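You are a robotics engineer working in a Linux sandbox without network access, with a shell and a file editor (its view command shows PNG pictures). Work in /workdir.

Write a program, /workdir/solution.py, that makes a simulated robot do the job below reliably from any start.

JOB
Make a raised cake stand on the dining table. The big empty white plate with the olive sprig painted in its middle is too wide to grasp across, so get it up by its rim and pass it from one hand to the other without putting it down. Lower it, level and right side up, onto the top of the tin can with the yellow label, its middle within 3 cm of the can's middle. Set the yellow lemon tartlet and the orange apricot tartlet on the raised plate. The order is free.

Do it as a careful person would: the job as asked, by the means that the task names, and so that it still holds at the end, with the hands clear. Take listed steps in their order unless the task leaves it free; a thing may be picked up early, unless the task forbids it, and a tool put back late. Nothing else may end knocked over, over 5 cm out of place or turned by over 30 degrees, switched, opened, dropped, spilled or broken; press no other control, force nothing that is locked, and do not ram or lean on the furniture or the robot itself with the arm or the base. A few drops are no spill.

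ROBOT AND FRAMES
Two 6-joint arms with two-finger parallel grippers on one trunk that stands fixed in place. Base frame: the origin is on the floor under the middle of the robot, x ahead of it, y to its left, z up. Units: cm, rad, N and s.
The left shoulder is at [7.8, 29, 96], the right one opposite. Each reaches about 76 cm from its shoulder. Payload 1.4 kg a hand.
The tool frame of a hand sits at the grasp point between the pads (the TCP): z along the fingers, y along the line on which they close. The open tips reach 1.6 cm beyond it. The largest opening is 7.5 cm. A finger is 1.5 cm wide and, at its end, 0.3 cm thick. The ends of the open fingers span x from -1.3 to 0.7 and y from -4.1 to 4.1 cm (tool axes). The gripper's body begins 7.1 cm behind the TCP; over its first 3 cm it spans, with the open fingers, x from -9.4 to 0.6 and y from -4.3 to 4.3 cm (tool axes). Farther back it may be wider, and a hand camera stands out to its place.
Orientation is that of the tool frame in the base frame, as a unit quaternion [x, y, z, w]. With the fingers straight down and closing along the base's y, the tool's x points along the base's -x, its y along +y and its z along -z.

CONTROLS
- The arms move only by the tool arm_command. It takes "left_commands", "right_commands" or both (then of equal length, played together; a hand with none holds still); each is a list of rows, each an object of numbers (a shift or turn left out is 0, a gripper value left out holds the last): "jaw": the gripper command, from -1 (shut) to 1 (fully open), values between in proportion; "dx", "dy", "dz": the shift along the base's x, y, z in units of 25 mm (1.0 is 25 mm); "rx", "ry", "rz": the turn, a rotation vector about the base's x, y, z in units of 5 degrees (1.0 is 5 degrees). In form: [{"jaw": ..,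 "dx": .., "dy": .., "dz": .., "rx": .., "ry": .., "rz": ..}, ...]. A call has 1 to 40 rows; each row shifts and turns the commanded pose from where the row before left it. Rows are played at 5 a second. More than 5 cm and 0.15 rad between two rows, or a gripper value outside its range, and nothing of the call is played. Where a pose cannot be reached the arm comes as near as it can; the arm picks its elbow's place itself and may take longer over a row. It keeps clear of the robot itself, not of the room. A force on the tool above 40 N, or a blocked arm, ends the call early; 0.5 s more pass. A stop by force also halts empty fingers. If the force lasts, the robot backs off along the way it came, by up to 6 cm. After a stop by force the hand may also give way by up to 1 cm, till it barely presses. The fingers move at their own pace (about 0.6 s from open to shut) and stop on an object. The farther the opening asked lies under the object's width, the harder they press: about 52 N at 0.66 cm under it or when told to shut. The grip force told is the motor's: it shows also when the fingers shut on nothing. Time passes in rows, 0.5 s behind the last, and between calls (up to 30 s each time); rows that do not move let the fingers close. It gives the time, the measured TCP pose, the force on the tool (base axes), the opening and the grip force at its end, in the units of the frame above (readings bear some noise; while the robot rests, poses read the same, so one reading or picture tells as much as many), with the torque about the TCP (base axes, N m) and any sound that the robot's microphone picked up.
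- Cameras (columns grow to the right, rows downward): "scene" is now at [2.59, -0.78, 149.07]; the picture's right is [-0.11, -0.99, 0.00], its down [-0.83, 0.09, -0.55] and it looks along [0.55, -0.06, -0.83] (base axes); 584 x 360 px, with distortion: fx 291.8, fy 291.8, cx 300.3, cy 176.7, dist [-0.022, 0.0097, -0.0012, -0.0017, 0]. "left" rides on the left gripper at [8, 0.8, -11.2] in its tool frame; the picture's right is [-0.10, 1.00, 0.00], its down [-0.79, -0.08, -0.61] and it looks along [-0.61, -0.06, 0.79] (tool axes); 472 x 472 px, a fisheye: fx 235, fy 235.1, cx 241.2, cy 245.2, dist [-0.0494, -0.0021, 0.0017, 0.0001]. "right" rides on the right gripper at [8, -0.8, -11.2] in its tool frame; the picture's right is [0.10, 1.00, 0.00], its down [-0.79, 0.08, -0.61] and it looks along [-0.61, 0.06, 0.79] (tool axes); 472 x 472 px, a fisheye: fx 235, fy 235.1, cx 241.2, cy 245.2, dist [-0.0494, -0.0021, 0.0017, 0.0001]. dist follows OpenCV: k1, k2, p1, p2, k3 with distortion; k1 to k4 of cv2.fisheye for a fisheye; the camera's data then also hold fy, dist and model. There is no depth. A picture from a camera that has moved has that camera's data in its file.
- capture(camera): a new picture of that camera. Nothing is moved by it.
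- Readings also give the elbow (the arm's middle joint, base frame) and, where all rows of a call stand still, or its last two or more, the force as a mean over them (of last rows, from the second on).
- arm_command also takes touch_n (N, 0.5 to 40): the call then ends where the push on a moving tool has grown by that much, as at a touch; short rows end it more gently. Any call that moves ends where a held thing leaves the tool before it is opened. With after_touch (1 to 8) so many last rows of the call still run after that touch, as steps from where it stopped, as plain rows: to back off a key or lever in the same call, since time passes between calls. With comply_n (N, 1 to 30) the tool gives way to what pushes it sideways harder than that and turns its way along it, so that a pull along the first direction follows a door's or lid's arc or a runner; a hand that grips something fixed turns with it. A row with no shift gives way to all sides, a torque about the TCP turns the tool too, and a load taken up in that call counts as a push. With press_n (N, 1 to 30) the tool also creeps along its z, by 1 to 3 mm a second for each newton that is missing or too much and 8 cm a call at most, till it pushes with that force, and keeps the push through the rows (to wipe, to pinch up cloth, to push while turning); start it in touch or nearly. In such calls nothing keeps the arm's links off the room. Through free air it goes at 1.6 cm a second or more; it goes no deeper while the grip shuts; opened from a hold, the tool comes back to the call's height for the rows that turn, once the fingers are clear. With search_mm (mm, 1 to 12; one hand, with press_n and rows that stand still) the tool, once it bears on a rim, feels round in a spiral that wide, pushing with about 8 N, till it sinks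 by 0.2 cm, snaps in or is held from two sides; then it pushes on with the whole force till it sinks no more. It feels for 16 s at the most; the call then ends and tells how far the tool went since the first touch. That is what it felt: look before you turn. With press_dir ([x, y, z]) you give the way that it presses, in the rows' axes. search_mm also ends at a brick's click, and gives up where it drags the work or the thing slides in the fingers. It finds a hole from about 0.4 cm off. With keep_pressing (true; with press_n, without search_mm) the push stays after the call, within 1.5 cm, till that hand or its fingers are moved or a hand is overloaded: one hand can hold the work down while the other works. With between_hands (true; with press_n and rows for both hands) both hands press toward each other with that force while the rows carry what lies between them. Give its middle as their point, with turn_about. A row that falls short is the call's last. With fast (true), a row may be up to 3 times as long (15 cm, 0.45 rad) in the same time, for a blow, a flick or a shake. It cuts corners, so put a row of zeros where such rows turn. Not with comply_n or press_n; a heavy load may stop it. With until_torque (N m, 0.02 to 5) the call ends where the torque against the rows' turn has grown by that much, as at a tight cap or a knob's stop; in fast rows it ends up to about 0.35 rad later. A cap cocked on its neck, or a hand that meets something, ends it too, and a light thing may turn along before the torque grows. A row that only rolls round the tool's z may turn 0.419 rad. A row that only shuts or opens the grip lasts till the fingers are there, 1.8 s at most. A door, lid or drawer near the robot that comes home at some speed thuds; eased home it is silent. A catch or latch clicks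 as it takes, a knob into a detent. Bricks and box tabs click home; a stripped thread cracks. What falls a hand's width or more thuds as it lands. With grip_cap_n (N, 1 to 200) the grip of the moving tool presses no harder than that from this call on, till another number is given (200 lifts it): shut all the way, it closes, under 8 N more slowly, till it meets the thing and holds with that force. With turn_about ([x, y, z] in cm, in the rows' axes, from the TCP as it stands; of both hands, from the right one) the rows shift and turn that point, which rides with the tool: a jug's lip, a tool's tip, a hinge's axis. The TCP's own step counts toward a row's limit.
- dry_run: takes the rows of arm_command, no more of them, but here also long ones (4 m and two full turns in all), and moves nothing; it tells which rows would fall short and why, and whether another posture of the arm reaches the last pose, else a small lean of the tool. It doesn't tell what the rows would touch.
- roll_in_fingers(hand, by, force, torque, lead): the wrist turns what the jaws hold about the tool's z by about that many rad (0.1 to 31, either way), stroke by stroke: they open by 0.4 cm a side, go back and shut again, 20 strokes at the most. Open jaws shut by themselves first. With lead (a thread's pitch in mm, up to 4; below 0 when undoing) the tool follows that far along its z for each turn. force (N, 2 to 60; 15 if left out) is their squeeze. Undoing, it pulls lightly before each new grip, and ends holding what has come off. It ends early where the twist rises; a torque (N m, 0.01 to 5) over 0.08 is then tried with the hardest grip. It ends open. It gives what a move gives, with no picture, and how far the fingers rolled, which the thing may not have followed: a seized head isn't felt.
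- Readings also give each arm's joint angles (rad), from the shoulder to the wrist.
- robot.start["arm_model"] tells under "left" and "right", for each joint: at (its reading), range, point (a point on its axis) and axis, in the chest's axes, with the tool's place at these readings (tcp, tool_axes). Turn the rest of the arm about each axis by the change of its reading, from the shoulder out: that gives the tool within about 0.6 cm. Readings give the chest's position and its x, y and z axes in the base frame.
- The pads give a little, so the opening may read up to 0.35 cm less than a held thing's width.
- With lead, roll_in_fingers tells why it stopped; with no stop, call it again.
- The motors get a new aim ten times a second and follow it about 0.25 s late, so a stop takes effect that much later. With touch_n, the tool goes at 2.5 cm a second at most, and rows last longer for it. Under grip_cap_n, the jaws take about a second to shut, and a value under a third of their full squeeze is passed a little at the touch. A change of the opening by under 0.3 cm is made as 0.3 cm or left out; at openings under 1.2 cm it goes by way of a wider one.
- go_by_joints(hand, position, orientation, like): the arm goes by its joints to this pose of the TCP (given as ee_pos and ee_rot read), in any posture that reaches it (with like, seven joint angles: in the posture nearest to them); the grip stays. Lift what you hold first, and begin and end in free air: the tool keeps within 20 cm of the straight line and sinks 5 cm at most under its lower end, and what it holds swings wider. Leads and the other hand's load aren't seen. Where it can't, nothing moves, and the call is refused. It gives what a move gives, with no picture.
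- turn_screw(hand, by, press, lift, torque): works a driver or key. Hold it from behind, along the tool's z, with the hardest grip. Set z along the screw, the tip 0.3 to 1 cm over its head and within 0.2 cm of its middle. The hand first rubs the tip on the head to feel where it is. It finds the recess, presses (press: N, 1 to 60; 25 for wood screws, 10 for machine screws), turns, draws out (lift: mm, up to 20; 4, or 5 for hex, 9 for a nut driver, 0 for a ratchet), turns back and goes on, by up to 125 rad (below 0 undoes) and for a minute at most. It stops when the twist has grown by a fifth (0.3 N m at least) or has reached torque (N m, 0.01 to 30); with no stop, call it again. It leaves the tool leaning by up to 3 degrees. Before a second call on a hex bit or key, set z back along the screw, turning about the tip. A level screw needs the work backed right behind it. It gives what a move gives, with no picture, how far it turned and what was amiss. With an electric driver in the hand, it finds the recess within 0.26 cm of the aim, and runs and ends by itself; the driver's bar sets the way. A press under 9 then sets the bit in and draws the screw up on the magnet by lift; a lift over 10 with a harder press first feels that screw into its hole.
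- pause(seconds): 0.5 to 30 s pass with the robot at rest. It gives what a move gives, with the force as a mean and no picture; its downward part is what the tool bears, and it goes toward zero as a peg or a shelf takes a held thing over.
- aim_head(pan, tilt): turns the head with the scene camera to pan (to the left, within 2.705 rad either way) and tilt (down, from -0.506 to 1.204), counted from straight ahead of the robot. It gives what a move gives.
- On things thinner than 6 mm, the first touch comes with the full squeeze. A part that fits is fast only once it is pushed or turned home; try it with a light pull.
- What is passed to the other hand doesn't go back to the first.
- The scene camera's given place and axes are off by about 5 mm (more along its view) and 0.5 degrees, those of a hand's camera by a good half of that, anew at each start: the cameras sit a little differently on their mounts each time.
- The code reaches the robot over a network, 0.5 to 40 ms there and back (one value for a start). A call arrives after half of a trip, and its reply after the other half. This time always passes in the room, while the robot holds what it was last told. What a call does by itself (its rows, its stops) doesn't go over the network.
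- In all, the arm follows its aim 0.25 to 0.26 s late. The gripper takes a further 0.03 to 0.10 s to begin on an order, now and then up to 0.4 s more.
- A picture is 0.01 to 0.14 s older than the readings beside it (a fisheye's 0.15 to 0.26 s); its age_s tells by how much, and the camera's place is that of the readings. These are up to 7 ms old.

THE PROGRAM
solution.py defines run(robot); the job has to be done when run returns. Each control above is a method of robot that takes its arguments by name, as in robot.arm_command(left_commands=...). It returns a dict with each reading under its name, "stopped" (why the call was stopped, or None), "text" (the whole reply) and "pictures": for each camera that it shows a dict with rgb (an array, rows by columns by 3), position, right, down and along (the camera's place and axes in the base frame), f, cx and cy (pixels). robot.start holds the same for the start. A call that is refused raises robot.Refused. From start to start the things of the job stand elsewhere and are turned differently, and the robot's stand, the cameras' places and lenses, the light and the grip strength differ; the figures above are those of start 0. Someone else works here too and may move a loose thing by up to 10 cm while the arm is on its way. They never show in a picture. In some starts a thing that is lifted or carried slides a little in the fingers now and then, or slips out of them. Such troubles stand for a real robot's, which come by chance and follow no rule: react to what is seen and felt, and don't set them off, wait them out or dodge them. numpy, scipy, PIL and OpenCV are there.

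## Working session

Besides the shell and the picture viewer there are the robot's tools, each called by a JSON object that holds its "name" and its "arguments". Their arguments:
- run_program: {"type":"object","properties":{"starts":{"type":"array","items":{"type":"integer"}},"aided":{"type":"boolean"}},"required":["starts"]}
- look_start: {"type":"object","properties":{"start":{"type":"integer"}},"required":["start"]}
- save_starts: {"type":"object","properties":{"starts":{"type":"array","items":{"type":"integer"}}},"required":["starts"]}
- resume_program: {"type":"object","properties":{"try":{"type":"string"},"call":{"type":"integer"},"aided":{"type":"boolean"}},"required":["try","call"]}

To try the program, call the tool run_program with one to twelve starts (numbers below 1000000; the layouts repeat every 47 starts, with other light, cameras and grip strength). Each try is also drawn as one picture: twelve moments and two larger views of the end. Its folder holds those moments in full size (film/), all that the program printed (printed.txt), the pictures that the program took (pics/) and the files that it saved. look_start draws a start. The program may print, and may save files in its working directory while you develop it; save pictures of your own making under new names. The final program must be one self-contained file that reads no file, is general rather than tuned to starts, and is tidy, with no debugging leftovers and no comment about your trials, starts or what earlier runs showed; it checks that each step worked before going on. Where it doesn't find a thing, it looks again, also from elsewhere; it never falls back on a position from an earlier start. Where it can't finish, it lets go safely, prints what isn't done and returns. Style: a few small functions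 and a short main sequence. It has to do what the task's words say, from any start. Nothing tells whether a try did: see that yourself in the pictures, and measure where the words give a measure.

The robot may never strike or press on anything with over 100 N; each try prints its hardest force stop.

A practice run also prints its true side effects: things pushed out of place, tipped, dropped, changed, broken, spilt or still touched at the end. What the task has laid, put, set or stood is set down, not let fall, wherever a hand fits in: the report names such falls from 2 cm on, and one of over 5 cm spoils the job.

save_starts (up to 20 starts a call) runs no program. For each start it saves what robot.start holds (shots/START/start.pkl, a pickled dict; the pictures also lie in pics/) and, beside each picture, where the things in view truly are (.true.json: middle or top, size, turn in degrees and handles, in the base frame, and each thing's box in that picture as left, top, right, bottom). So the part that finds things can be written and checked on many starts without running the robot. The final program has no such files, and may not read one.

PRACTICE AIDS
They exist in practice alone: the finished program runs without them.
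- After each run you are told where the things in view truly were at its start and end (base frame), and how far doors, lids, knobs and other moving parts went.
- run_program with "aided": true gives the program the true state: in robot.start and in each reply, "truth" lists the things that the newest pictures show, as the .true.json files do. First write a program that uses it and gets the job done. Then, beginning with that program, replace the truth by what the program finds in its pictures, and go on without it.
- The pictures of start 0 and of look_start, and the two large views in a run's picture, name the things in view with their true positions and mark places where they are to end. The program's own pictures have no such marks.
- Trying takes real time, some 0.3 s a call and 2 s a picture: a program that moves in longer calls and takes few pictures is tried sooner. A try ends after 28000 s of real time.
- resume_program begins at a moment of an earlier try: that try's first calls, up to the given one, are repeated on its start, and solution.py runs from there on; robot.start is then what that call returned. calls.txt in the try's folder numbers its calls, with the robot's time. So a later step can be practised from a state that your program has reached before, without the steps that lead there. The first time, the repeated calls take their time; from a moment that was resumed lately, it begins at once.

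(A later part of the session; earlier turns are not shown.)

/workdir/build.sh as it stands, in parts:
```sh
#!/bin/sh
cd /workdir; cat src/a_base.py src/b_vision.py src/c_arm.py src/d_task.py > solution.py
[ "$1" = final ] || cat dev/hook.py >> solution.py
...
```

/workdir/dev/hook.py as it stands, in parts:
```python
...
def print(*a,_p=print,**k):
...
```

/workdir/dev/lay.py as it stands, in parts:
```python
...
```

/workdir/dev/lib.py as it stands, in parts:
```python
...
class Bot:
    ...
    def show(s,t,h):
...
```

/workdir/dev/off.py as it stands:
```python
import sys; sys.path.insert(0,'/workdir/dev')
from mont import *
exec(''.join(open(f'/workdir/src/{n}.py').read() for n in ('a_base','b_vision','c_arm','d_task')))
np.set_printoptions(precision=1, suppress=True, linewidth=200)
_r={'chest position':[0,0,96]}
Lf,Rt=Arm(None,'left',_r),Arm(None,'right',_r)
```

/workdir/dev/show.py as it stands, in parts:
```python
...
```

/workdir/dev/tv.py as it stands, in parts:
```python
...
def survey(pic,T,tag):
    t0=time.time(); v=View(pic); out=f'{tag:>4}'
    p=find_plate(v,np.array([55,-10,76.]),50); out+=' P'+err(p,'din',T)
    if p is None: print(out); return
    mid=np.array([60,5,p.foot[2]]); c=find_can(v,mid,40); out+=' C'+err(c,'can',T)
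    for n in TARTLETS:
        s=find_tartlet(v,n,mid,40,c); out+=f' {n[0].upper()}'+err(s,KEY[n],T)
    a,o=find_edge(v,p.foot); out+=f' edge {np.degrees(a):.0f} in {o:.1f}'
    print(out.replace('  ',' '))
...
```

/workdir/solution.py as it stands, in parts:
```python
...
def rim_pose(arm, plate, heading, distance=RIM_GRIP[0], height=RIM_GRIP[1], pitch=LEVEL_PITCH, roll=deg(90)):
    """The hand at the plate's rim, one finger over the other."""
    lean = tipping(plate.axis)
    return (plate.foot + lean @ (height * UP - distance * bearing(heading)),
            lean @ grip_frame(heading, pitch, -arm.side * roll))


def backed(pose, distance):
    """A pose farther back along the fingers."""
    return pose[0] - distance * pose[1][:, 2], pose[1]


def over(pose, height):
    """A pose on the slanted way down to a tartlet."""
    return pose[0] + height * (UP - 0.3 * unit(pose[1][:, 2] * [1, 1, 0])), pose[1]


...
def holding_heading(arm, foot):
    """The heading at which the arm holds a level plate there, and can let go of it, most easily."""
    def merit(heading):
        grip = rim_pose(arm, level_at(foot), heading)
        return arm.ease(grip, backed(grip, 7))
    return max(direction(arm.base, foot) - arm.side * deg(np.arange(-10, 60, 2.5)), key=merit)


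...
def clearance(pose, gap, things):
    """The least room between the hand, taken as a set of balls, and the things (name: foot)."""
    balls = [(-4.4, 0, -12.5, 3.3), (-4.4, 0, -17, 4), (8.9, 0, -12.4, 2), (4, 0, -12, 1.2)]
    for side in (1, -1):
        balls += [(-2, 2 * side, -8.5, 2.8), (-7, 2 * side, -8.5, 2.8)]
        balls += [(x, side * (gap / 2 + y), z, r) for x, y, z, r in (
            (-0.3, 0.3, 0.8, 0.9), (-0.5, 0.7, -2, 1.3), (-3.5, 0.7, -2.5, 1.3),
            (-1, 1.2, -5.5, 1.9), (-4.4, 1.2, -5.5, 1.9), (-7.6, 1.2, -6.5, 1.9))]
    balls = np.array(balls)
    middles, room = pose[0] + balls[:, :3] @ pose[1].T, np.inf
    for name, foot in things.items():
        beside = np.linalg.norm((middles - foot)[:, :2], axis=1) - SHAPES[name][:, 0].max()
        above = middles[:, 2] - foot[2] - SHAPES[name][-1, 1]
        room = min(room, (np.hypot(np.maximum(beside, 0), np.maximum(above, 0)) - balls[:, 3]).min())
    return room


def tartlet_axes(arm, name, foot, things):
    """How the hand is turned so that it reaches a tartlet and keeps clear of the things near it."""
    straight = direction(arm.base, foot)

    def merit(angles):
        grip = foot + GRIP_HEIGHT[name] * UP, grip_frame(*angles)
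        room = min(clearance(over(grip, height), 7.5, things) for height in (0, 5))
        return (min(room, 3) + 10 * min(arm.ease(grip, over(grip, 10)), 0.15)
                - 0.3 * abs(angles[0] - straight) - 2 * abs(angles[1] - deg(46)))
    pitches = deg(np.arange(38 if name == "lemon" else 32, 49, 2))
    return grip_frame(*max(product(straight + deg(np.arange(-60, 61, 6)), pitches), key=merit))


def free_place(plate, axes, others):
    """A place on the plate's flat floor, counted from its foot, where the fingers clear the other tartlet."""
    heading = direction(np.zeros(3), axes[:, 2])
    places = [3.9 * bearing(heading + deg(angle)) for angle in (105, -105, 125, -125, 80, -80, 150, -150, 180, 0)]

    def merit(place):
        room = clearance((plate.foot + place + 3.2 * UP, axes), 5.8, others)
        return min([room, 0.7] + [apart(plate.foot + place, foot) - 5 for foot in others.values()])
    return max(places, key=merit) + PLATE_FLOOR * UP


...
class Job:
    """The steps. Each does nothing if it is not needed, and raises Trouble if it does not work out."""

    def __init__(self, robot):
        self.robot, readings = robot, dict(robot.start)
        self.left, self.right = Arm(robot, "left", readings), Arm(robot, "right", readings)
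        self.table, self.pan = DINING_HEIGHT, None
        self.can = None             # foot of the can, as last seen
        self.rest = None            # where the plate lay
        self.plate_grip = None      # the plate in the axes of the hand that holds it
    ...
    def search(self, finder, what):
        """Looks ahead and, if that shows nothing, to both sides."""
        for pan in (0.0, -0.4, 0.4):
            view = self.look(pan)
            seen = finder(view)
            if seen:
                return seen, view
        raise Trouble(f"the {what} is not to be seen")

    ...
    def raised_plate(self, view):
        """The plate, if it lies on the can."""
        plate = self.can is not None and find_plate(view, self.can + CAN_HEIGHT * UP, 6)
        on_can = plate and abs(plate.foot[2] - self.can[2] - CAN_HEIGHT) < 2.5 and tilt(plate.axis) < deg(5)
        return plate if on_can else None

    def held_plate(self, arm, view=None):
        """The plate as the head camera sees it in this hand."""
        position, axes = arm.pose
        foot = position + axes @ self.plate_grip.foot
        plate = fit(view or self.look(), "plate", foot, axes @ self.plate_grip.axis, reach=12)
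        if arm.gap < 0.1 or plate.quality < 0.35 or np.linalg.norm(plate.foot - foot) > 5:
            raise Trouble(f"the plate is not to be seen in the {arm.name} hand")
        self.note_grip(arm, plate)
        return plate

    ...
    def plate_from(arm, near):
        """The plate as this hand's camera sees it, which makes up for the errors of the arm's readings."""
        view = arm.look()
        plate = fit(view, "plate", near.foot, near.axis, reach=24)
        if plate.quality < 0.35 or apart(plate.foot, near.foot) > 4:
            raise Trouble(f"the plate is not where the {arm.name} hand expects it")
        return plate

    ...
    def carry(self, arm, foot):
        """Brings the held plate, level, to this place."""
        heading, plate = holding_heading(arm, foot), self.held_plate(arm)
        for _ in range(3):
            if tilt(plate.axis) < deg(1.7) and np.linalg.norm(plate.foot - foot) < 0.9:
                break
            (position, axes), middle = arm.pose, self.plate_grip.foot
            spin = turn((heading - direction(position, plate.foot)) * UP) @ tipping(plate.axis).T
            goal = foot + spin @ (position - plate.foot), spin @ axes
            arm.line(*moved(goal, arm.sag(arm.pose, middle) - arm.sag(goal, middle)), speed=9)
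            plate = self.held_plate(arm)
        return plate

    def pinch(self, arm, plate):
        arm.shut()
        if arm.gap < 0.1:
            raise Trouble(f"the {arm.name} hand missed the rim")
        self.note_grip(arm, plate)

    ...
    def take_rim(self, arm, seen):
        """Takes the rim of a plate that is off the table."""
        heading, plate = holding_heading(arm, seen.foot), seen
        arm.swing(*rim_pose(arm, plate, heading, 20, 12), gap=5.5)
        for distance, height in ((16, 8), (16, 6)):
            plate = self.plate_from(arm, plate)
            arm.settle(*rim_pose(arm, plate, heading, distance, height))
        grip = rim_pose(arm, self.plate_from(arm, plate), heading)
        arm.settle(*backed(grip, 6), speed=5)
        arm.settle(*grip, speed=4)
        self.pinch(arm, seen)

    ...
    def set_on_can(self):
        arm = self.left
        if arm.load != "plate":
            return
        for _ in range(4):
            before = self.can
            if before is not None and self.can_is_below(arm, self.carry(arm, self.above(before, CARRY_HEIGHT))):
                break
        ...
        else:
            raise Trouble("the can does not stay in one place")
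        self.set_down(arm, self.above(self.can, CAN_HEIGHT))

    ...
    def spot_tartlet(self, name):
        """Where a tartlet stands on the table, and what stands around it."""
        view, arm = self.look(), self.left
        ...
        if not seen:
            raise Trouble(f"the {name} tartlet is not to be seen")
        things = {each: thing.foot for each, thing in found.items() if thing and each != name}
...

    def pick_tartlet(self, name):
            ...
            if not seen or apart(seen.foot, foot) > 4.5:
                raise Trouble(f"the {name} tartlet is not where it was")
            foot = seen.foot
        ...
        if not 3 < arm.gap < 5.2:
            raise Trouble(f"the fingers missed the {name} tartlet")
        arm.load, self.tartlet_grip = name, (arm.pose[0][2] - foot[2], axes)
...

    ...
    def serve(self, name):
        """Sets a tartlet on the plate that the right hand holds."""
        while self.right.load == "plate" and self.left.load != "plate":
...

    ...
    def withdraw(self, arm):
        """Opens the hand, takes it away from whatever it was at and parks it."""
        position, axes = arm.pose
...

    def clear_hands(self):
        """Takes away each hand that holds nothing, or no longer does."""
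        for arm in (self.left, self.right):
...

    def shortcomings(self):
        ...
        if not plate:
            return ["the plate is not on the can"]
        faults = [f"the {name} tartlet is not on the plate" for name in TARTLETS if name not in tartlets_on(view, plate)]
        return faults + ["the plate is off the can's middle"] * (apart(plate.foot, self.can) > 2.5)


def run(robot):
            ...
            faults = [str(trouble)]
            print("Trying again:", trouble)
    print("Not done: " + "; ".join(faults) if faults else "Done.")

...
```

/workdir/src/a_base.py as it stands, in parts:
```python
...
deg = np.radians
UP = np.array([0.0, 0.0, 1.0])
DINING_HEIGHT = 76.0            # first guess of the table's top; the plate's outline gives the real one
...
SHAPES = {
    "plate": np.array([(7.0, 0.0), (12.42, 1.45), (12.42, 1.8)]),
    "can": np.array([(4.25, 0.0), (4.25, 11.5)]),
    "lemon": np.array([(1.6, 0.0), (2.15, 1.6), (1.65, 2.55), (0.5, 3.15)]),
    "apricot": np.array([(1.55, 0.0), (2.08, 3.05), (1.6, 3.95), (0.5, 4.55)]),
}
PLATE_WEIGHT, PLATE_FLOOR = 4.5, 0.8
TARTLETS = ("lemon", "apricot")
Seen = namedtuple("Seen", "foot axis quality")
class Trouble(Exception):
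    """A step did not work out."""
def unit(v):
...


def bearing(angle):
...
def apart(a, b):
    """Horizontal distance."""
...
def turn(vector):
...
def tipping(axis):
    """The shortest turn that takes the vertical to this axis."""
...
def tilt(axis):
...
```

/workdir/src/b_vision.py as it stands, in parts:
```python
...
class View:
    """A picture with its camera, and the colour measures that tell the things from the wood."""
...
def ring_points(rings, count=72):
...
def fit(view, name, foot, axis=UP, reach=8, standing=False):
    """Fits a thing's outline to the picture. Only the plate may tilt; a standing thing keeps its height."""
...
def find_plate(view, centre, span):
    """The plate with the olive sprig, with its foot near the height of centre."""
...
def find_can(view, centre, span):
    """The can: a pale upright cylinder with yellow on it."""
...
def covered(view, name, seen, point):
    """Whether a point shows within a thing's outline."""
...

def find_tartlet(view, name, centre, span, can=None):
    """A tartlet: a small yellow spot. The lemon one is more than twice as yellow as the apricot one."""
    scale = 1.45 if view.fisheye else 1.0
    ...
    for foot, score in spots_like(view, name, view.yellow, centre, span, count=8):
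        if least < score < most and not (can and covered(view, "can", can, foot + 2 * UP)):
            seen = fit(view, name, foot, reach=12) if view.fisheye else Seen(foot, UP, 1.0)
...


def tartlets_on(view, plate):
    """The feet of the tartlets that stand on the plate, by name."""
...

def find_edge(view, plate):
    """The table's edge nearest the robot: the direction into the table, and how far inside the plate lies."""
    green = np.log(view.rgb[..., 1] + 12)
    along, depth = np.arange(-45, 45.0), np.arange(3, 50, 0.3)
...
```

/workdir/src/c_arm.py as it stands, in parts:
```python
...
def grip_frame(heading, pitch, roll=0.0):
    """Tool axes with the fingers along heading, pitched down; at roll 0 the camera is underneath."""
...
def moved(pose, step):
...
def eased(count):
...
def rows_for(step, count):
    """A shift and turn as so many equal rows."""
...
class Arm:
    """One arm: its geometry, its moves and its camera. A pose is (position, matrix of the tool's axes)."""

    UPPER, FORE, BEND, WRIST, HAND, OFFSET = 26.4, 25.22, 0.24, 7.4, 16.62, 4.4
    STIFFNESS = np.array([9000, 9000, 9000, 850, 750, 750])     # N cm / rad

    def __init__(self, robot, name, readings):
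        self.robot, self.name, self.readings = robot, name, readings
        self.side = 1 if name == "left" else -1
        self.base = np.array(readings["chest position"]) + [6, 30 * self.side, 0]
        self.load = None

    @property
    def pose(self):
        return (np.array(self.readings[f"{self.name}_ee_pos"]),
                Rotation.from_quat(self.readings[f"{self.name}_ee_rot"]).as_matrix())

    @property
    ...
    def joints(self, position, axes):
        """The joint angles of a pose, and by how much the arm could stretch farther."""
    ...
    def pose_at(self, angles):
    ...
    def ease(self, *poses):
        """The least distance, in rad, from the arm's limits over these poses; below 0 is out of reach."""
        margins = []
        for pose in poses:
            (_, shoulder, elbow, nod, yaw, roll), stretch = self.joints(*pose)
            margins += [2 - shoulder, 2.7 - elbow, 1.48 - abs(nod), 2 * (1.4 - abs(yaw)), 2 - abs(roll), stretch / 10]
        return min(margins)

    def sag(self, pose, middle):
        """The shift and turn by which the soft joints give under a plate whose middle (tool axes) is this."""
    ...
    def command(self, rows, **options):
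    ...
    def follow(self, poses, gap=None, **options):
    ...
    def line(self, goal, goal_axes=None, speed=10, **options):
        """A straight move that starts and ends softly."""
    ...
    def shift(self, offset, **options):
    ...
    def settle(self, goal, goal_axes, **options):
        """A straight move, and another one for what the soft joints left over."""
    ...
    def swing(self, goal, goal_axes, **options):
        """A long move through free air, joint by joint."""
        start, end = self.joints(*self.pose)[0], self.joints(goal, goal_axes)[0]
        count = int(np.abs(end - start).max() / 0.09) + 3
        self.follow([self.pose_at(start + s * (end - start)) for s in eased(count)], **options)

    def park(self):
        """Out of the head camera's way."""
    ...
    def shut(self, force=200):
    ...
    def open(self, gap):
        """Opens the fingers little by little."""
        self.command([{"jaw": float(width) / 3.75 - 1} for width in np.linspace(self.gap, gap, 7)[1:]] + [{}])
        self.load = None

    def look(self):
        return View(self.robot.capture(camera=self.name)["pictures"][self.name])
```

View /workdir/dev/v.png

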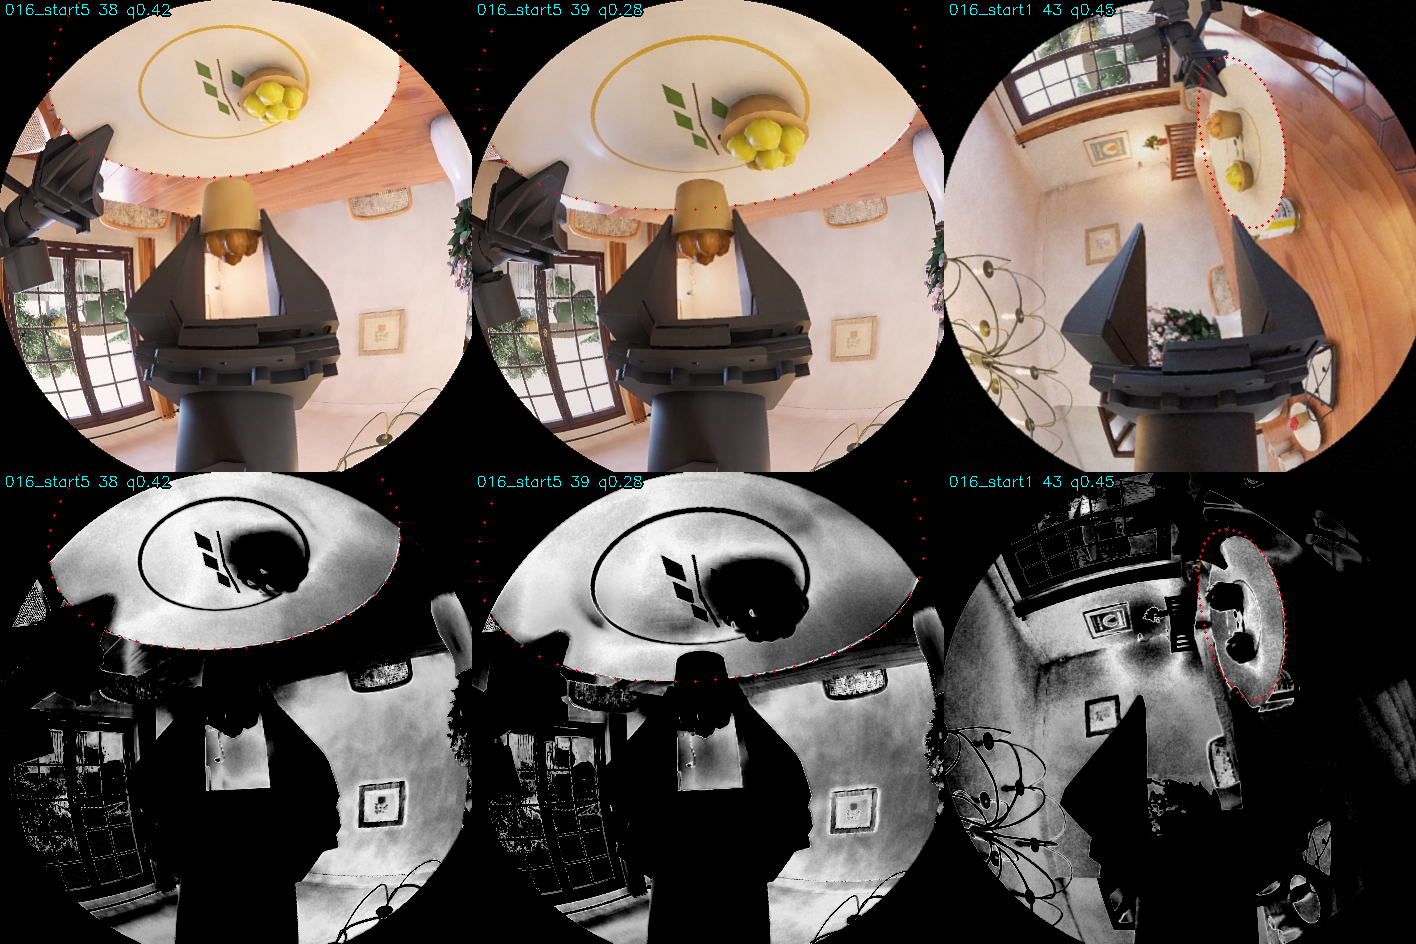

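```bash
cd /workdir && mkdir -p dev/old && cp src/*.py dev/old/
python3 - <<'E'
import re
p='src/a_base.py'; s=open(p).read()
s=s.replace("[(1.6, 0.0), (2.15, 1.6), (1.65, 2.55), (0.5, 3.15)]","[(1.7, 0.0), (2.28, 1.6), (1.75, 2.55), (0.55, 3.2)]")
s=s.replace("[(1.55, 0.0), (2.08, 3.05), (1.6, 3.95), (0.5, 4.55)]","[(1.65, 0.0), (2.22, 3.05), (1.7, 4.0), (0.55, 4.6)]")
open(p,'w').write(s)

p='src/b_vision.py'; s=open(p).read()
s=s[:s.index('\n\ndef find_edge')]
s=s.replace('''def find_tartlet(view, name, centre, span, can=None):
    """A tartlet: a small yellow spot. The lemon one is more than twice as yellow as the apricot one."""''',
'''def find_tartlet(view, name, centre, span, **others):
    """A small yellow spot that is not on one of the other things. The lemon tartlet is by far the yellower."""''')
s=s.replace('''        if least < score < most and not (can and covered(view, "can", can, foot + 2 * UP)):''',
'''        if least < score < most and not any(covered(view, *other, foot + 2 * UP) for other in others.items() if other[1]):''')
open(p,'w').write(s)

p='src/c_arm.py'; s=open(p).read()
s=s.replace('''    STIFFNESS = np.array([9000, 9000, 9000, 850, 750, 750])     # N cm / rad
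''','''    STIFFNESS = np.array([9000, 9000, 9000, 850, 750, 750])     # N cm / rad
    CAMERA = np.array([8.9, 0, -12.4])                          # middle of its housing, in the tool's axes
    STAND = np.array([17, 44, 87])                              # upper front corner of the robot's stand
''')
s=s.replace('''        for pose in poses:
            (_, shoulder, elbow, nod, yaw, roll), stretch = self.joints(*pose)
            margins += [2 - shoulder, 2.7 - elbow, 1.48 - abs(nod), 2 * (1.4 - abs(yaw)), 2 - abs(roll), stretch / 10]
''','''        for position, axes in poses:
            (_, shoulder, elbow, nod, yaw, roll), stretch = self.joints(position, axes)
            off_stand = np.linalg.norm(np.maximum(np.abs(position + axes @ self.CAMERA) - self.STAND, 0)) - 2.5
            margins += [2 - shoulder, 2.7 - elbow, 1.4 - abs(nod), 2 * (1.4 - abs(yaw)), 2 - abs(roll),
                        stretch / 10, off_stand / 10]
''')
s=s.replace('''        """A long move through free air, joint by joint."""
        start, end = self.joints(*self.pose)[0], self.joints(goal, goal_axes)[0]
        count = int(np.abs(end - start).max() / 0.09) + 3
        self.follow([self.pose_at(start + s * (end - start)) for s in eased(count)], **options)
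''','''        """A long move through free air, joint by joint; the arm swivels where it is drawn in the most."""
        start, end = self.joints(*self.pose)[0], self.joints(goal, goal_axes)[0]
        outward = apart(goal, self.base) > apart(self.pose[0], self.base)
        via = np.append(end[0], start[1:]) if outward else np.append(start[0], end[1:])
        self.follow([self.pose_at(first + s * (last - first)) for first, last in ((start, via), (via, end))
                     for s in eased(int(np.abs(last - first).max() / 0.1) + 2)], **options)
''')
s=s.replace('''        self.command([{"jaw": float(width) / 3.75 - 1} for width in np.linspace(self.gap, gap, 7)[1:]] + [{}])
        self.load = None
''','''        self.load = None
        for _ in range(4):
            if self.gap < gap - 0.4:
                self.command([{"jaw": float(width) / 3.75 - 1} for width in np.linspace(self.gap, gap, 7)[1:]] + [{}])
        if self.gap < gap - 1.5:
            raise Trouble(f"the {self.name} hand does not open")
''')
open(p,'w').write(s)
E
cat > src/d_task.py <<'E'


# ---------------------------------------------------------------- planning

LEVEL_PITCH = deg(12)           # fingers that hold the rim at this pitch hold the plate level
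RIM_GRIP = (9.5, 1.0)           # where they hold it: distance from its middle, height over its foot
SCOOP = dict(pitch=deg(19), roll=deg(87))   # the lower finger lies almost flat, with only its tip on the table
WAIST = {"lemon": 1.55, "apricot": 2.6}     # the height at which a tartlet is held
SOFT_GRIP = 2.0                 # N; far too little to dent a tartlet
CAN_HEIGHT = SHAPES["can"][-1, 1]
CARRY_HEIGHT = CAN_HEIGHT + 5.5
STATION = (52, -6)              # both hands reach a plate that is held over this place
ASIDE = {"left": (48, 25), "right": (53, -28)}      # here a held plate is out of the way
MOST_TRIES = 5


def rim_pose(arm, plate, heading, distance=RIM_GRIP[0], height=RIM_GRIP[1], pitch=LEVEL_PITCH, roll=deg(90)):
    """The hand at the plate's rim, one finger over the other."""
    lean = tipping(plate.axis)
    return (plate.foot + lean @ (height * UP - distance * bearing(heading)),
            lean @ grip_frame(heading, pitch, -arm.side * roll))


def tartlet_pose(name, foot, axes):
    """The hand round a tartlet, with the fingertips just clear of what it stands on."""
    return backed((foot + WAIST[name] * UP, axes), 0.55)


def backed(pose, distance):
    """A pose farther back along the fingers."""
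    return pose[0] - distance * pose[1][:, 2], pose[1]


def over(pose, height):
    """A pose on the slanted way down to a tartlet."""
    return pose[0] + height * (UP - 0.3 * unit(pose[1][:, 2] * [1, 1, 0])), pose[1]


def level_at(foot):
    return Seen(foot, UP, 1.0)


def direction(start, goal):
    return np.arctan2(goal[1] - start[1], goal[0] - start[0])


def clearance(pose, gap, things):
    """The least room between the hand, taken as a set of balls, and the things (name: foot)."""
    balls = [(-4.4, 0, -12.5, 3.3), (-4.4, 0, -17, 4), (*Arm.CAMERA, 2), (4, 0, -12, 1.2)]
    for side in (1, -1):
        balls += [(-2, 2 * side, -8.5, 2.8), (-7, 2 * side, -8.5, 2.8)]
        balls += [(x, side * (gap / 2 + y), z, r) for x, y, z, r in (
            (-0.3, 0.3, 0.8, 0.9), (-0.5, 0.7, -2, 1.3), (-3.5, 0.7, -2.5, 1.3),
            (-1, 1.2, -5.5, 1.9), (-4.4, 1.2, -5.5, 1.9), (-7.6, 1.2, -6.5, 1.9))]
    balls = np.array(balls)
    middles, room = pose[0] + balls[:, :3] @ pose[1].T, np.inf
    for name, foot in things.items():
        beside = np.linalg.norm((middles - foot)[:, :2], axis=1) - SHAPES[name][:, 0].max()
        above = middles[:, 2] - foot[2] - SHAPES[name][-1, 1]
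        room = min(room, (np.hypot(np.maximum(beside, 0), np.maximum(above, 0)) - balls[:, 3]).min())
    return room


def in_the_way(plate, arm, pose):
    """Whether a plate that is held up comes near the arm when that reaches for this pose."""
    wrist = backed(pose, arm.HAND)[0]
    return min(apart(plate.foot, point) for point in (*np.linspace(arm.base, wrist), *np.linspace(wrist, pose[0]))) < 22


def holding_heading(arm, foot):
    """The heading at which the arm holds a level plate there, and can let go of it, most easily."""
    def merit(heading):
        grip = rim_pose(arm, level_at(foot), heading)
        return arm.ease(grip, backed(grip, 7))
    return max(direction(arm.base, foot) - arm.side * deg(np.arange(-10, 60, 2.5)), key=merit)


def scooping_heading(arm, plate, things):
    """The heading at which the arm gets under the rim most easily, clear of the things near it."""
    def merit(heading):
        way = [rim_pose(arm, plate, heading, distance, 2.3, **SCOOP) for distance in (16, 9)]
        lifted = [rim_pose(arm, plate, heading, height=height) for height in (5, 12)]
        return arm.ease(*way, *lifted) + 0.1 * min(4, *(clearance(pose, 3, things) for pose in way))
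    return max(direction(arm.base, plate.foot) + deg(np.arange(-20, 70, 2.5)), key=merit)


def tartlet_axes(arm, name, foot, things):
    """How the hand is turned so that it reaches a tartlet and keeps clear of the things near it."""
    straight = direction(arm.base, foot)

    def merit(angles):
        grip = tartlet_pose(name, foot, grip_frame(*angles))
        room = min(clearance(over(grip, height), 7.5, things) for height in (0, 5))
        return (min(room, 3) + 10 * min(arm.ease(grip, over(grip, 10)), 0.25)
                - 0.3 * abs(angles[0] - straight) - 2 * abs(angles[1] - deg(44)))
    pitches = deg(np.arange(38 if name == "lemon" else 32, 47, 2))     # flatter, the camera meets the table
    return grip_frame(*max(product(straight + deg(np.arange(-60, 61, 6)), pitches), key=merit))


def free_place(plate, axes, others):
    """A place on the plate's flat floor, counted from its foot, where the fingers clear the other tartlet."""
    heading = direction(np.zeros(3), axes[:, 2])
    places = [4.4 * bearing(heading + deg(angle)) for angle in (110, -135, 135, -110, 80, -80, 180, 0)]

    def merit(place):
        room = clearance((plate.foot + place + 3.2 * UP, axes), 5.8, others)
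        return min([room, 0.5] + [apart(plate.foot + place, foot) - 5 for foot in others.values()])
    return max(places, key=merit) + PLATE_FLOOR * UP


# ---------------------------------------------------------------- the job

class Job:
    """The steps. Each does nothing if it is not needed, and raises Trouble if it does not work out."""

    def __init__(self, robot):
        self.robot, self.readings = robot, dict(robot.start)
        self.left, self.right = Arm(robot, "left", self.readings), Arm(robot, "right", self.readings)
        self.table, self.pan = DINING_HEIGHT, None
        self.can = None             # foot of the can, as last seen
        self.rest = None            # where the plate lay
        self.plate_grip = None      # the plate in the axes of the hand that holds it
        self.picked_at = None       # the pose in which the held tartlet was taken
        self.passed = False
        self.tries = dict.fromkeys(TARTLETS, 0)

    # -- looking

    def look(self, pan=0.0):
        if pan != self.pan:
            self.robot.aim_head(pan=pan, tilt=0.95)
            self.pan = pan
        return View(self.robot.capture(camera="scene")["pictures"]["scene"])

    def search(self, finder, what):
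        """Looks ahead and, if that shows nothing, to both sides."""
        for pan in (0.0, -0.4, 0.4):
            view = self.look(pan)
            seen = finder(view)
            if seen:
                return seen, view
        raise Trouble(f"the {what} is not to be seen")

    def above(self, place, height=0.0):
        return np.array([place[0], place[1], self.table + height])

    def spot_can(self, view, plate=None):
        """Notes where the can stands, unless the held plate hides part of it."""
        can = find_can(view, self.above((60, 0)), 38)
        if not can or plate and any(covered(view, "plate", plate, can.foot + p) for p in ring_points(SHAPES["can"], 8)):
            return None
        self.can = can.foot
        return can

    def obstacles(self):
        return {} if self.can is None else {"can": self.can}

    def raised_plate(self, view):
        """The plate, if it lies on the can."""
        plate = self.can is not None and find_plate(view, self.can + CAN_HEIGHT * UP, 6)
        on_can = plate and abs(plate.foot[2] - self.can[2] - CAN_HEIGHT) < 2.5 and tilt(plate.axis) < deg(5)
        return plate if on_can else None

    def held_plate(self, arm, view=None):
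        """The plate as the head camera sees it in this hand."""
        position, axes = arm.pose
        foot = position + axes @ self.plate_grip.foot
        plate = fit(view or self.look(), "plate", foot, axes @ self.plate_grip.axis, reach=12)
        if arm.gap < 0.1 or plate.quality < 0.35 or np.linalg.norm(plate.foot - foot) > 5:
            raise Trouble(f"the plate is not to be seen in the {arm.name} hand")
        self.note_grip(arm, plate)
        return plate

    def note_grip(self, arm, plate):
        position, axes = arm.pose
        arm.load = "plate"
        self.plate_grip = Seen((plate.foot - position) @ axes, plate.axis @ axes, plate.quality)

    @staticmethod
    def plate_from(arm, near):
        """The plate as this hand's camera sees it, which makes up for the errors of the arm's readings."""
        view = arm.look()
        plate = max((fit(view, "plate", near.foot, near.axis, reach) for reach in (24, 10)), key=lambda seen: seen.quality)
        if plate.quality < 0.35 or apart(plate.foot, near.foot) > 4.5:
            raise Trouble(f"the plate is not where the {arm.name} hand expects it")
        return plate

    # -- the plate

    def carry(self, arm, foot):
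        """Brings the held plate, level, to this place."""
        heading, plate = holding_heading(arm, foot), self.held_plate(arm)
        for _ in range(3):
            if tilt(plate.axis) < deg(1.7) and np.linalg.norm(plate.foot - foot) < 0.9:
                break
            (position, axes), middle = arm.pose, self.plate_grip.foot
            spin = turn((heading - direction(position, plate.foot)) * UP) @ tipping(plate.axis).T
            goal = foot + spin @ (position - plate.foot), spin @ axes
            arm.line(*moved(goal, arm.sag(arm.pose, middle) - arm.sag(goal, middle)), speed=9)
            plate = self.held_plate(arm)
        if tilt(plate.axis) > deg(6) or np.linalg.norm(plate.foot - foot) > 2.5:
            raise Trouble(f"the {arm.name} hand does not get the plate to its place")
        return plate

    def pinch(self, arm, plate):
        arm.shut()
        if not 0.1 < arm.gap < 1:
            raise Trouble(f"the {arm.name} hand missed the rim")
        self.note_grip(arm, plate)

    def scoop(self, arm, seen):
        """Puts the lower finger under the rim, lays it on the table and slides it in deep."""
        heading = scooping_heading(arm, seen, self.obstacles())
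        at = lambda distance, height: rim_pose(arm, plate, heading, distance, height, **SCOOP)
        plate = seen
        arm.swing(*at(18, 12), gap=3.0)
        for distance, height in ((15.5, 5), (14.8, 2.8)):
            plate = self.plate_from(arm, plate)
            arm.settle(*at(distance, height))
        plate = self.plate_from(arm, plate)
        arm.line(*at(10.2, 2.8), speed=3)
        arm.shift((at(10.2, 1.3)[0] - arm.pose[0]) * UP, speed=3)
        for _ in range(3):
            plate = self.plate_from(arm, plate)
            if apart(plate.foot, arm.pose[0]) < 10.2:
                break
            arm.shift((at(9.0, 2)[0] - arm.pose[0]) * [1, 1, 0], speed=2.5)
        if apart(plate.foot, arm.pose[0]) > 11:
            raise Trouble("the finger does not get under the rim")
        self.pinch(arm, plate)

    def take_rim(self, arm, seen):
        """Takes the rim of a plate that is off the table."""
        heading, plate = holding_heading(arm, seen.foot), seen
        arm.swing(*rim_pose(arm, plate, heading, 18, 14), gap=5.5)
        for distance, height in ((16, 10), (16, 7)):
            plate = self.plate_from(arm, plate)
            arm.settle(*rim_pose(arm, plate, heading, distance, height))
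        grip = rim_pose(arm, self.plate_from(arm, plate), heading)
        arm.settle(*backed(grip, 6), speed=5)
        arm.settle(*grip, speed=4)
        self.pinch(arm, seen)

    def hoist(self, arm, foot):
        """Takes up the weight of the plate that is pinched there, and brings it up to carrying height."""
        position, axes = arm.pose
        heading = direction(np.zeros(3), axes[:, 2])
        lifted = position + 6 * UP - 1.5 * bearing(heading), turn((LEVEL_PITCH + np.arcsin(axes[2, 2])) * bearing(heading + np.pi / 2)) @ axes
        arm.line(*moved(lifted, -arm.sag(lifted, self.plate_grip.foot)), speed=6)
        self.note_grip(arm, level_at(arm.pose[0] + RIM_GRIP[0] * bearing(heading) - 2 * UP))
        self.carry(arm, self.above(foot, CARRY_HEIGHT))

    def lift_plate(self):
        if "plate" in (self.left.load, self.right.load):
            return
        raised = self.passed and self.raised_plate(self.look())
        if not raised:
            seen, view = self.search(lambda view: find_plate(view, self.above((55, -10)), 50), "plate")
            self.table, self.rest, self.passed = seen.foot[2], seen.foot, False
            self.spot_can(view)
            self.scoop(self.right, seen)
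            self.hoist(self.right, seen.foot)
        elif apart(raised.foot, self.can) > 2.2:
            self.take_rim(self.left, raised)
            self.hoist(self.left, raised.foot)

    def hand_over(self):
        giver, taker = self.right, self.left
        if giver.load != "plate":
            return
        if taker.load != "plate":
            self.take_rim(taker, self.carry(giver, self.above(STATION, CARRY_HEIGHT)))
        plate = self.held_plate(taker)
        sags = [arm.sag(arm.pose, (plate.foot - arm.pose[0]) @ arm.pose[1]) for arm in (taker, giver)]
        self.readings.update(self.robot.arm_command(left_commands=rows_for(-sags[0], 10),
                                                    right_commands=rows_for(sags[1], 10)))
        self.held_plate(taker)
        self.passed = True
        self.withdraw(giver)

    def can_is_below(self, arm, height):
        """Whether the hand's camera sees the can under the middle of the level plate, held at this height."""
        position, axes = arm.pose
        lean = axes @ grip_frame(0, LEVEL_PITCH, -arm.side * deg(90)).T
        foot = position + lean @ [RIM_GRIP[0], 0, -height - RIM_GRIP[1]]
        can = fit(arm.look(), "can", foot, lean @ UP, reach=20)
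        return can.quality > 0.4 and apart(can.foot, foot) < 2.2

    def lower_onto_can(self, arm, unmoved):
        """Lowers the plate onto the can's place. Unless the can is known to stay there, it watches it meanwhile."""
        top = self.above(self.can, CAN_HEIGHT)
        self.carry(arm, self.above(top, CARRY_HEIGHT))
        plate = self.carry(arm, top + 2.5 * UP)
        if unmoved or self.can_is_below(arm, plate.foot[2] - self.table):
            arm.shift(top - plate.foot, speed=2)
            if unmoved or self.can_is_below(arm, CAN_HEIGHT):
                return True
        self.carry(arm, self.above(top, CARRY_HEIGHT))
        return False

    def set_on_can(self):
        arm, unmoved = self.left, False
        if arm.load != "plate":
            return
        for _ in range(4):
            before = self.can
            if before is not None and self.lower_onto_can(arm, unmoved):
                arm.command(rows_for(arm.sag(arm.pose, self.plate_grip.foot), 12))
                return self.withdraw(arm)
            plate = self.carry(arm, self.above(ASIDE["left"], CARRY_HEIGHT))
            self.search(lambda view: self.spot_can(view, plate), "can")
            unmoved = before is not None and apart(before, self.can) < 1.2
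        raise Trouble("the can does not stay in one place")

    # -- the tartlets

    def tartlets_on_table(self):
        view = self.look()
        plate = self.held_plate(self.right, view)
        self.spot_can(view, plate)
        can = self.can is not None and level_at(self.can)
        found = {name: find_tartlet(view, name, self.above((58, 8)), 36, can=can, plate=plate) for name in TARTLETS}
        return {name: seen.foot for name, seen in found.items() if seen}

    def spot_tartlet(self, name):
        """Where a tartlet stands on the table, and what stands around it."""
        arm, found = self.left, self.tartlets_on_table()
        if name not in found or self.tries[name] == 3:
            self.carry(self.right, self.above(ASIDE["right"], CARRY_HEIGHT))
            found = self.tartlets_on_table()
        foot, things = found.pop(name, None), self.obstacles()
        if foot is not None and self.tries[name] != 3:
            return foot, {**found, **things}
        for x, y, heading in ((50, 24, -35), (42, 8, 0), (45, 30, 10)):
            arm.swing(self.above((x, y), 23), grip_frame(deg(heading), deg(50)), gap=7.5)
            seen = find_tartlet(arm.look(), name, self.above((x, y)) + 10 * bearing(deg(heading)), 24)
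            if seen:
                return self.above(seen.foot), {**found, **things}
        raise Trouble(f"the {name} tartlet is not to be seen")

    def pick_tartlet(self, name):
        arm = self.left
        self.tries[name] += 1
        foot, things = self.spot_tartlet(name)
        grip = tartlet_pose(name, foot, tartlet_axes(arm, name, foot, things))
        if in_the_way(self.held_plate(self.right), arm, grip):
            self.carry(self.right, self.above(ASIDE["right"], CARRY_HEIGHT))
        arm.swing(*over(grip, 18), gap=7.5)
        for height in (11, 5):
            arm.settle(*over(grip, height))
            seen = find_tartlet(arm.look(), name, foot, 6)
            if not seen or apart(seen.foot, foot) > 4.5:
                raise Trouble(f"the {name} tartlet is not where it was")
            foot, grip = seen.foot, tartlet_pose(name, seen.foot, grip[1])
        arm.settle(*grip, speed=5)
        arm.shut(SOFT_GRIP)
        if not 3 < arm.gap < 5.2:
            raise Trouble(f"the fingers missed the {name} tartlet")
        arm.load, self.picked_at = name, grip
        arm.line(*over(grip, 17), speed=8)

    def place_tartlet(self):
        arm, station = self.left, self.above(STATION, CARRY_HEIGHT)
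        heading, axes = direction(arm.base, station), self.picked_at[1]
        axes = turn((heading - direction(np.zeros(3), axes[:, 2])) * UP) @ axes
        arm.line(station + 10 * UP - 22 * bearing(heading - 0.4), axes, speed=14)
        plate = self.carry(self.right, station)
        place = free_place(plate, axes, tartlets_on(self.look(), plate))
        at = lambda height: over(tartlet_pose(arm.load, plate.foot + tipping(plate.axis) @ place, axes), height)
        arm.settle(*at(8))
        plate = self.plate_from(arm, plate)
        arm.settle(*at(2.5))
        arm.settle(*at(-0.1), speed=3)
        self.withdraw(arm)

    def serve(self, name):
        """Sets a tartlet on the plate that the right hand holds."""
        while self.right.load == "plate" and self.left.load != "plate":
            if not self.left.load:
                view = self.look()
                if name in tartlets_on(view, self.held_plate(self.right, view)) or self.tries[name] >= MOST_TRIES:
                    return
                self.pick_tartlet(name)
            self.place_tartlet()

    # -- clearing up

    def withdraw(self, arm):
        """Opens the hand, takes it away from whatever it was at and parks it."""
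        position, axes = arm.pose
        if apart(position, arm.base) > 28 or position[2] < arm.base[2]:
            if axes[2, 2] < -0.45:
                arm.open(5.8)
            else:
                arm.open(3 if position[2] < self.table + 6 else 5)
                arm.line(*backed(arm.pose, 8), speed=5)
            rise = max(self.table + CARRY_HEIGHT + 10 - arm.pose[0][2], 0)
            arm.line(*over(arm.pose, rise), speed=8)
        arm.load = None
        arm.park()

    def clear_hands(self):
        """Takes away each hand that holds nothing, or no longer does."""
        self.readings.update(self.robot.pause(seconds=1))
        for arm in (self.left, self.right):
            if not arm.load or arm.gap < (0.1 if arm.load == "plate" else 3):
                self.withdraw(arm)

    def put_back(self):
        """Sets whatever the hands still hold down on the table."""
        self.clear_hands()
        for arm in (self.left, self.right):
            if arm.load in TARTLETS:
                arm.line(*over(self.picked_at, 17))
                arm.settle(*self.picked_at, speed=5)
            elif arm.load and not (arm is self.left and self.right.load):
                spot = self.rest + max(apart(self.rest, arm.base) - 80, 0) * bearing(direction(self.rest, arm.base))
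                heading = holding_heading(arm, spot)
                arm.line(*rim_pose(arm, level_at(spot + CARRY_HEIGHT * UP), heading))
                arm.line(*rim_pose(arm, level_at(spot), heading, **SCOOP), speed=4)
            self.withdraw(arm)

    def shortcomings(self):
        """What is still wrong with the plate, and what with the tartlets."""
        view = self.look()
        plate = self.raised_plate(view)
        if not plate:
            return ["the plate is not on the can"], []
        return (["the plate is off the can's middle"] * (apart(plate.foot, self.can) > 2.2),
                [f"the {name} tartlet is not on the plate" for name in TARTLETS if name not in tartlets_on(view, plate)])


def run(robot):
    job, missing = Job(robot), []
    for _ in range(14):
        try:
            job.clear_hands()
            job.lift_plate()
            for name in TARTLETS:
                job.serve(name)
            job.hand_over()
            job.set_on_can()
            faults, missing = job.shortcomings()
        except Trouble as trouble:
            faults = [str(trouble)]
        if not faults:
            break
        print("Trying again:", faults[0])
    else:
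        try:
            job.put_back()
        except Trouble as trouble:
            faults.append(str(trouble))
    print("Not done: " + "; ".join(faults + missing) if faults + missing else "Done.")
E
sed -i "s/s=find_tartlet(v,n,mid,40,c);/s=find_tartlet(v,n,mid,40,can=c);/; /find_edge/d" dev/tv.py && ./build.sh && cd dev && python3 tv.py | grep -v hand | cut -c1-170
cat > t14.py <<'E'
from off import *
from lay import rows
for n,T in enumerate(rows):
    if 'din' not in T: continue
    P=level_at(np.array([*T['din'],76.5])); things={'can':np.array([*T['can'],76.5])}
    h=scooping_heading(Rt,P,things)
    way=[rim_pose(Rt,P,h,d,z,**SCOOP) for d,z in ((18,12),(15.5,5),(14.8,2.8),(9,2))]+[rim_pose(Rt,P,h,11,6)]
    e=Rt.ease(*way)
    if e<.22: print(n,T['din'],round(np.degrees(h)),round(np.degrees(h-direction(Rt.base,P.foot))),[round(float(Rt.ease(w)),2) for w in way],np.degrees(Rt.joints(*way[3])[0]).round())
E
python3 t14.py
```

```text
  1 P[-1.8 -0.5 0.9] q1.00 C[-1.6 -1.1 1. ] q0.82 L[-1.4 -0.6 0.9] q1.00 A[-0.6 -0.8 0.9] q1.00
 10 P[-1. -0.1 0.6] q1.00 C[-1. -0.4 0.6] q0.91 L[-1.1 -0.3 0.6] q1.00 A[-0.5 -0.2 0.6] q1.00
 12 P[0.6 0.3 1.8] q1.00 C[0.4 0.2 1.9] q0.88 L[0.8 0.5 1.8] q1.00 A[0.5 0.8 1.8] q1.00
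 19 P[ 0.8 -0.7 1.1] q1.00 C[ 0.5 -0.6 1.1] q0.70 L[ 0.9 -0.4 1.1] q1.00 A[ 0.5 -0.1 1.1] q1.00
  2 P[0.3 0.6 1.3] q1.00 C[0.2 0.4 1.4] q0.82 L[0.7 0.6 1.3] q1.00 A[0.7 0.9 1.3] q1.00
 27 P[-0.6 0.7 1.1] q1.00 C[-0.5 0.4 1.2] q0.78 L[-0.4 0.4 1.1] q1.00 A[-0.4 0.5 1.1] q1.00
 28 P[ 0.4 0.8 -0.1] q1.00 C[ 0.5 0.5 -0.1] q0.87 L[ 0.5 0.8 -0.1] q1.00 A[ 1.  1.1 -0.1] q1.00
 29 P[-0.6 0.6 1.1] q1.00 C[-0.4 0.4 1.1] q0.78 LNONE A[-0.5 0.8 1.1] q1.00
  3 P[-1.4 -0.5 1. ] q1.00 C[-1.7 -0.8 1.1] q0.82 L[-1.5 -0.4 1. ] q1.00 A[-1.1 -0.8 1. ] q1.00
 31 P[0.3 0.7 0.5] q1.00 C[-0.1 0.6 0.6] q0.89 L[0.8 0.8 0.5] q1.00 A[1.2 0.7 0.5] q1.00
 43 P[-0.9 0.1 0.9] q1.00 C[-0.9 -0.1 0.9] q0.80 L[-0.6 -0.1 0.9] q1.00 A[-0.2 -0.2 0.9] q1.00
  6 P[-0.6 -0.1 1.2] q0.98 C[-0.7 -0.3 1.2] q0.78 L[-0.4 0.1 1.2] q1.00 A[-0.2 0.1 1.2] q1.00
4 [ 45.5 -30.9] 56 58 [-0.14, 0.16, 0.25, 0.34, 0.18] [-39.  56.  85.  40.  70. -19.]
19 [32.1 -1.4] 105 57 [-0.15, 0.15, 0.23, 0.35, 0.18] [  9.  55.  86.  41.  70. -21.]
22 [ 49.7 -36. ] 35 42 [0.32, 0.26, 0.32, 0.46, 0.18] [-42.  48. 110. -25.  67.  32.]
32 [ 49.2 -30.6] 39 40 [0.32, 0.29, 0.34, 0.49, 0.21] [-36.  47. 116. -33.  66.  36.]
35 [ 49.  -33.8] 37 42 [0.33, 0.24, 0.29, 0.44, 0.16] [-40.  47. 112. -24.  68.  30.]
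38 [ 49.5 -38. ] 32 42 [0.32, 0.22, 0.27, 0.46, 0.18] [-45.  48. 110. -25.  67.  33.]
41 [ 49.3 -39.5] 33 45 [0.33, 0.27, 0.31, 0.41, 0.13] [-47.  49. 105. -16.  68.  27.]
45 [ 47.5 -46.6] 23 45 [0.33, 0.3, 0.3, 0.42, 0.14] [-56.  49. 105. -17.  68.  28.]
```

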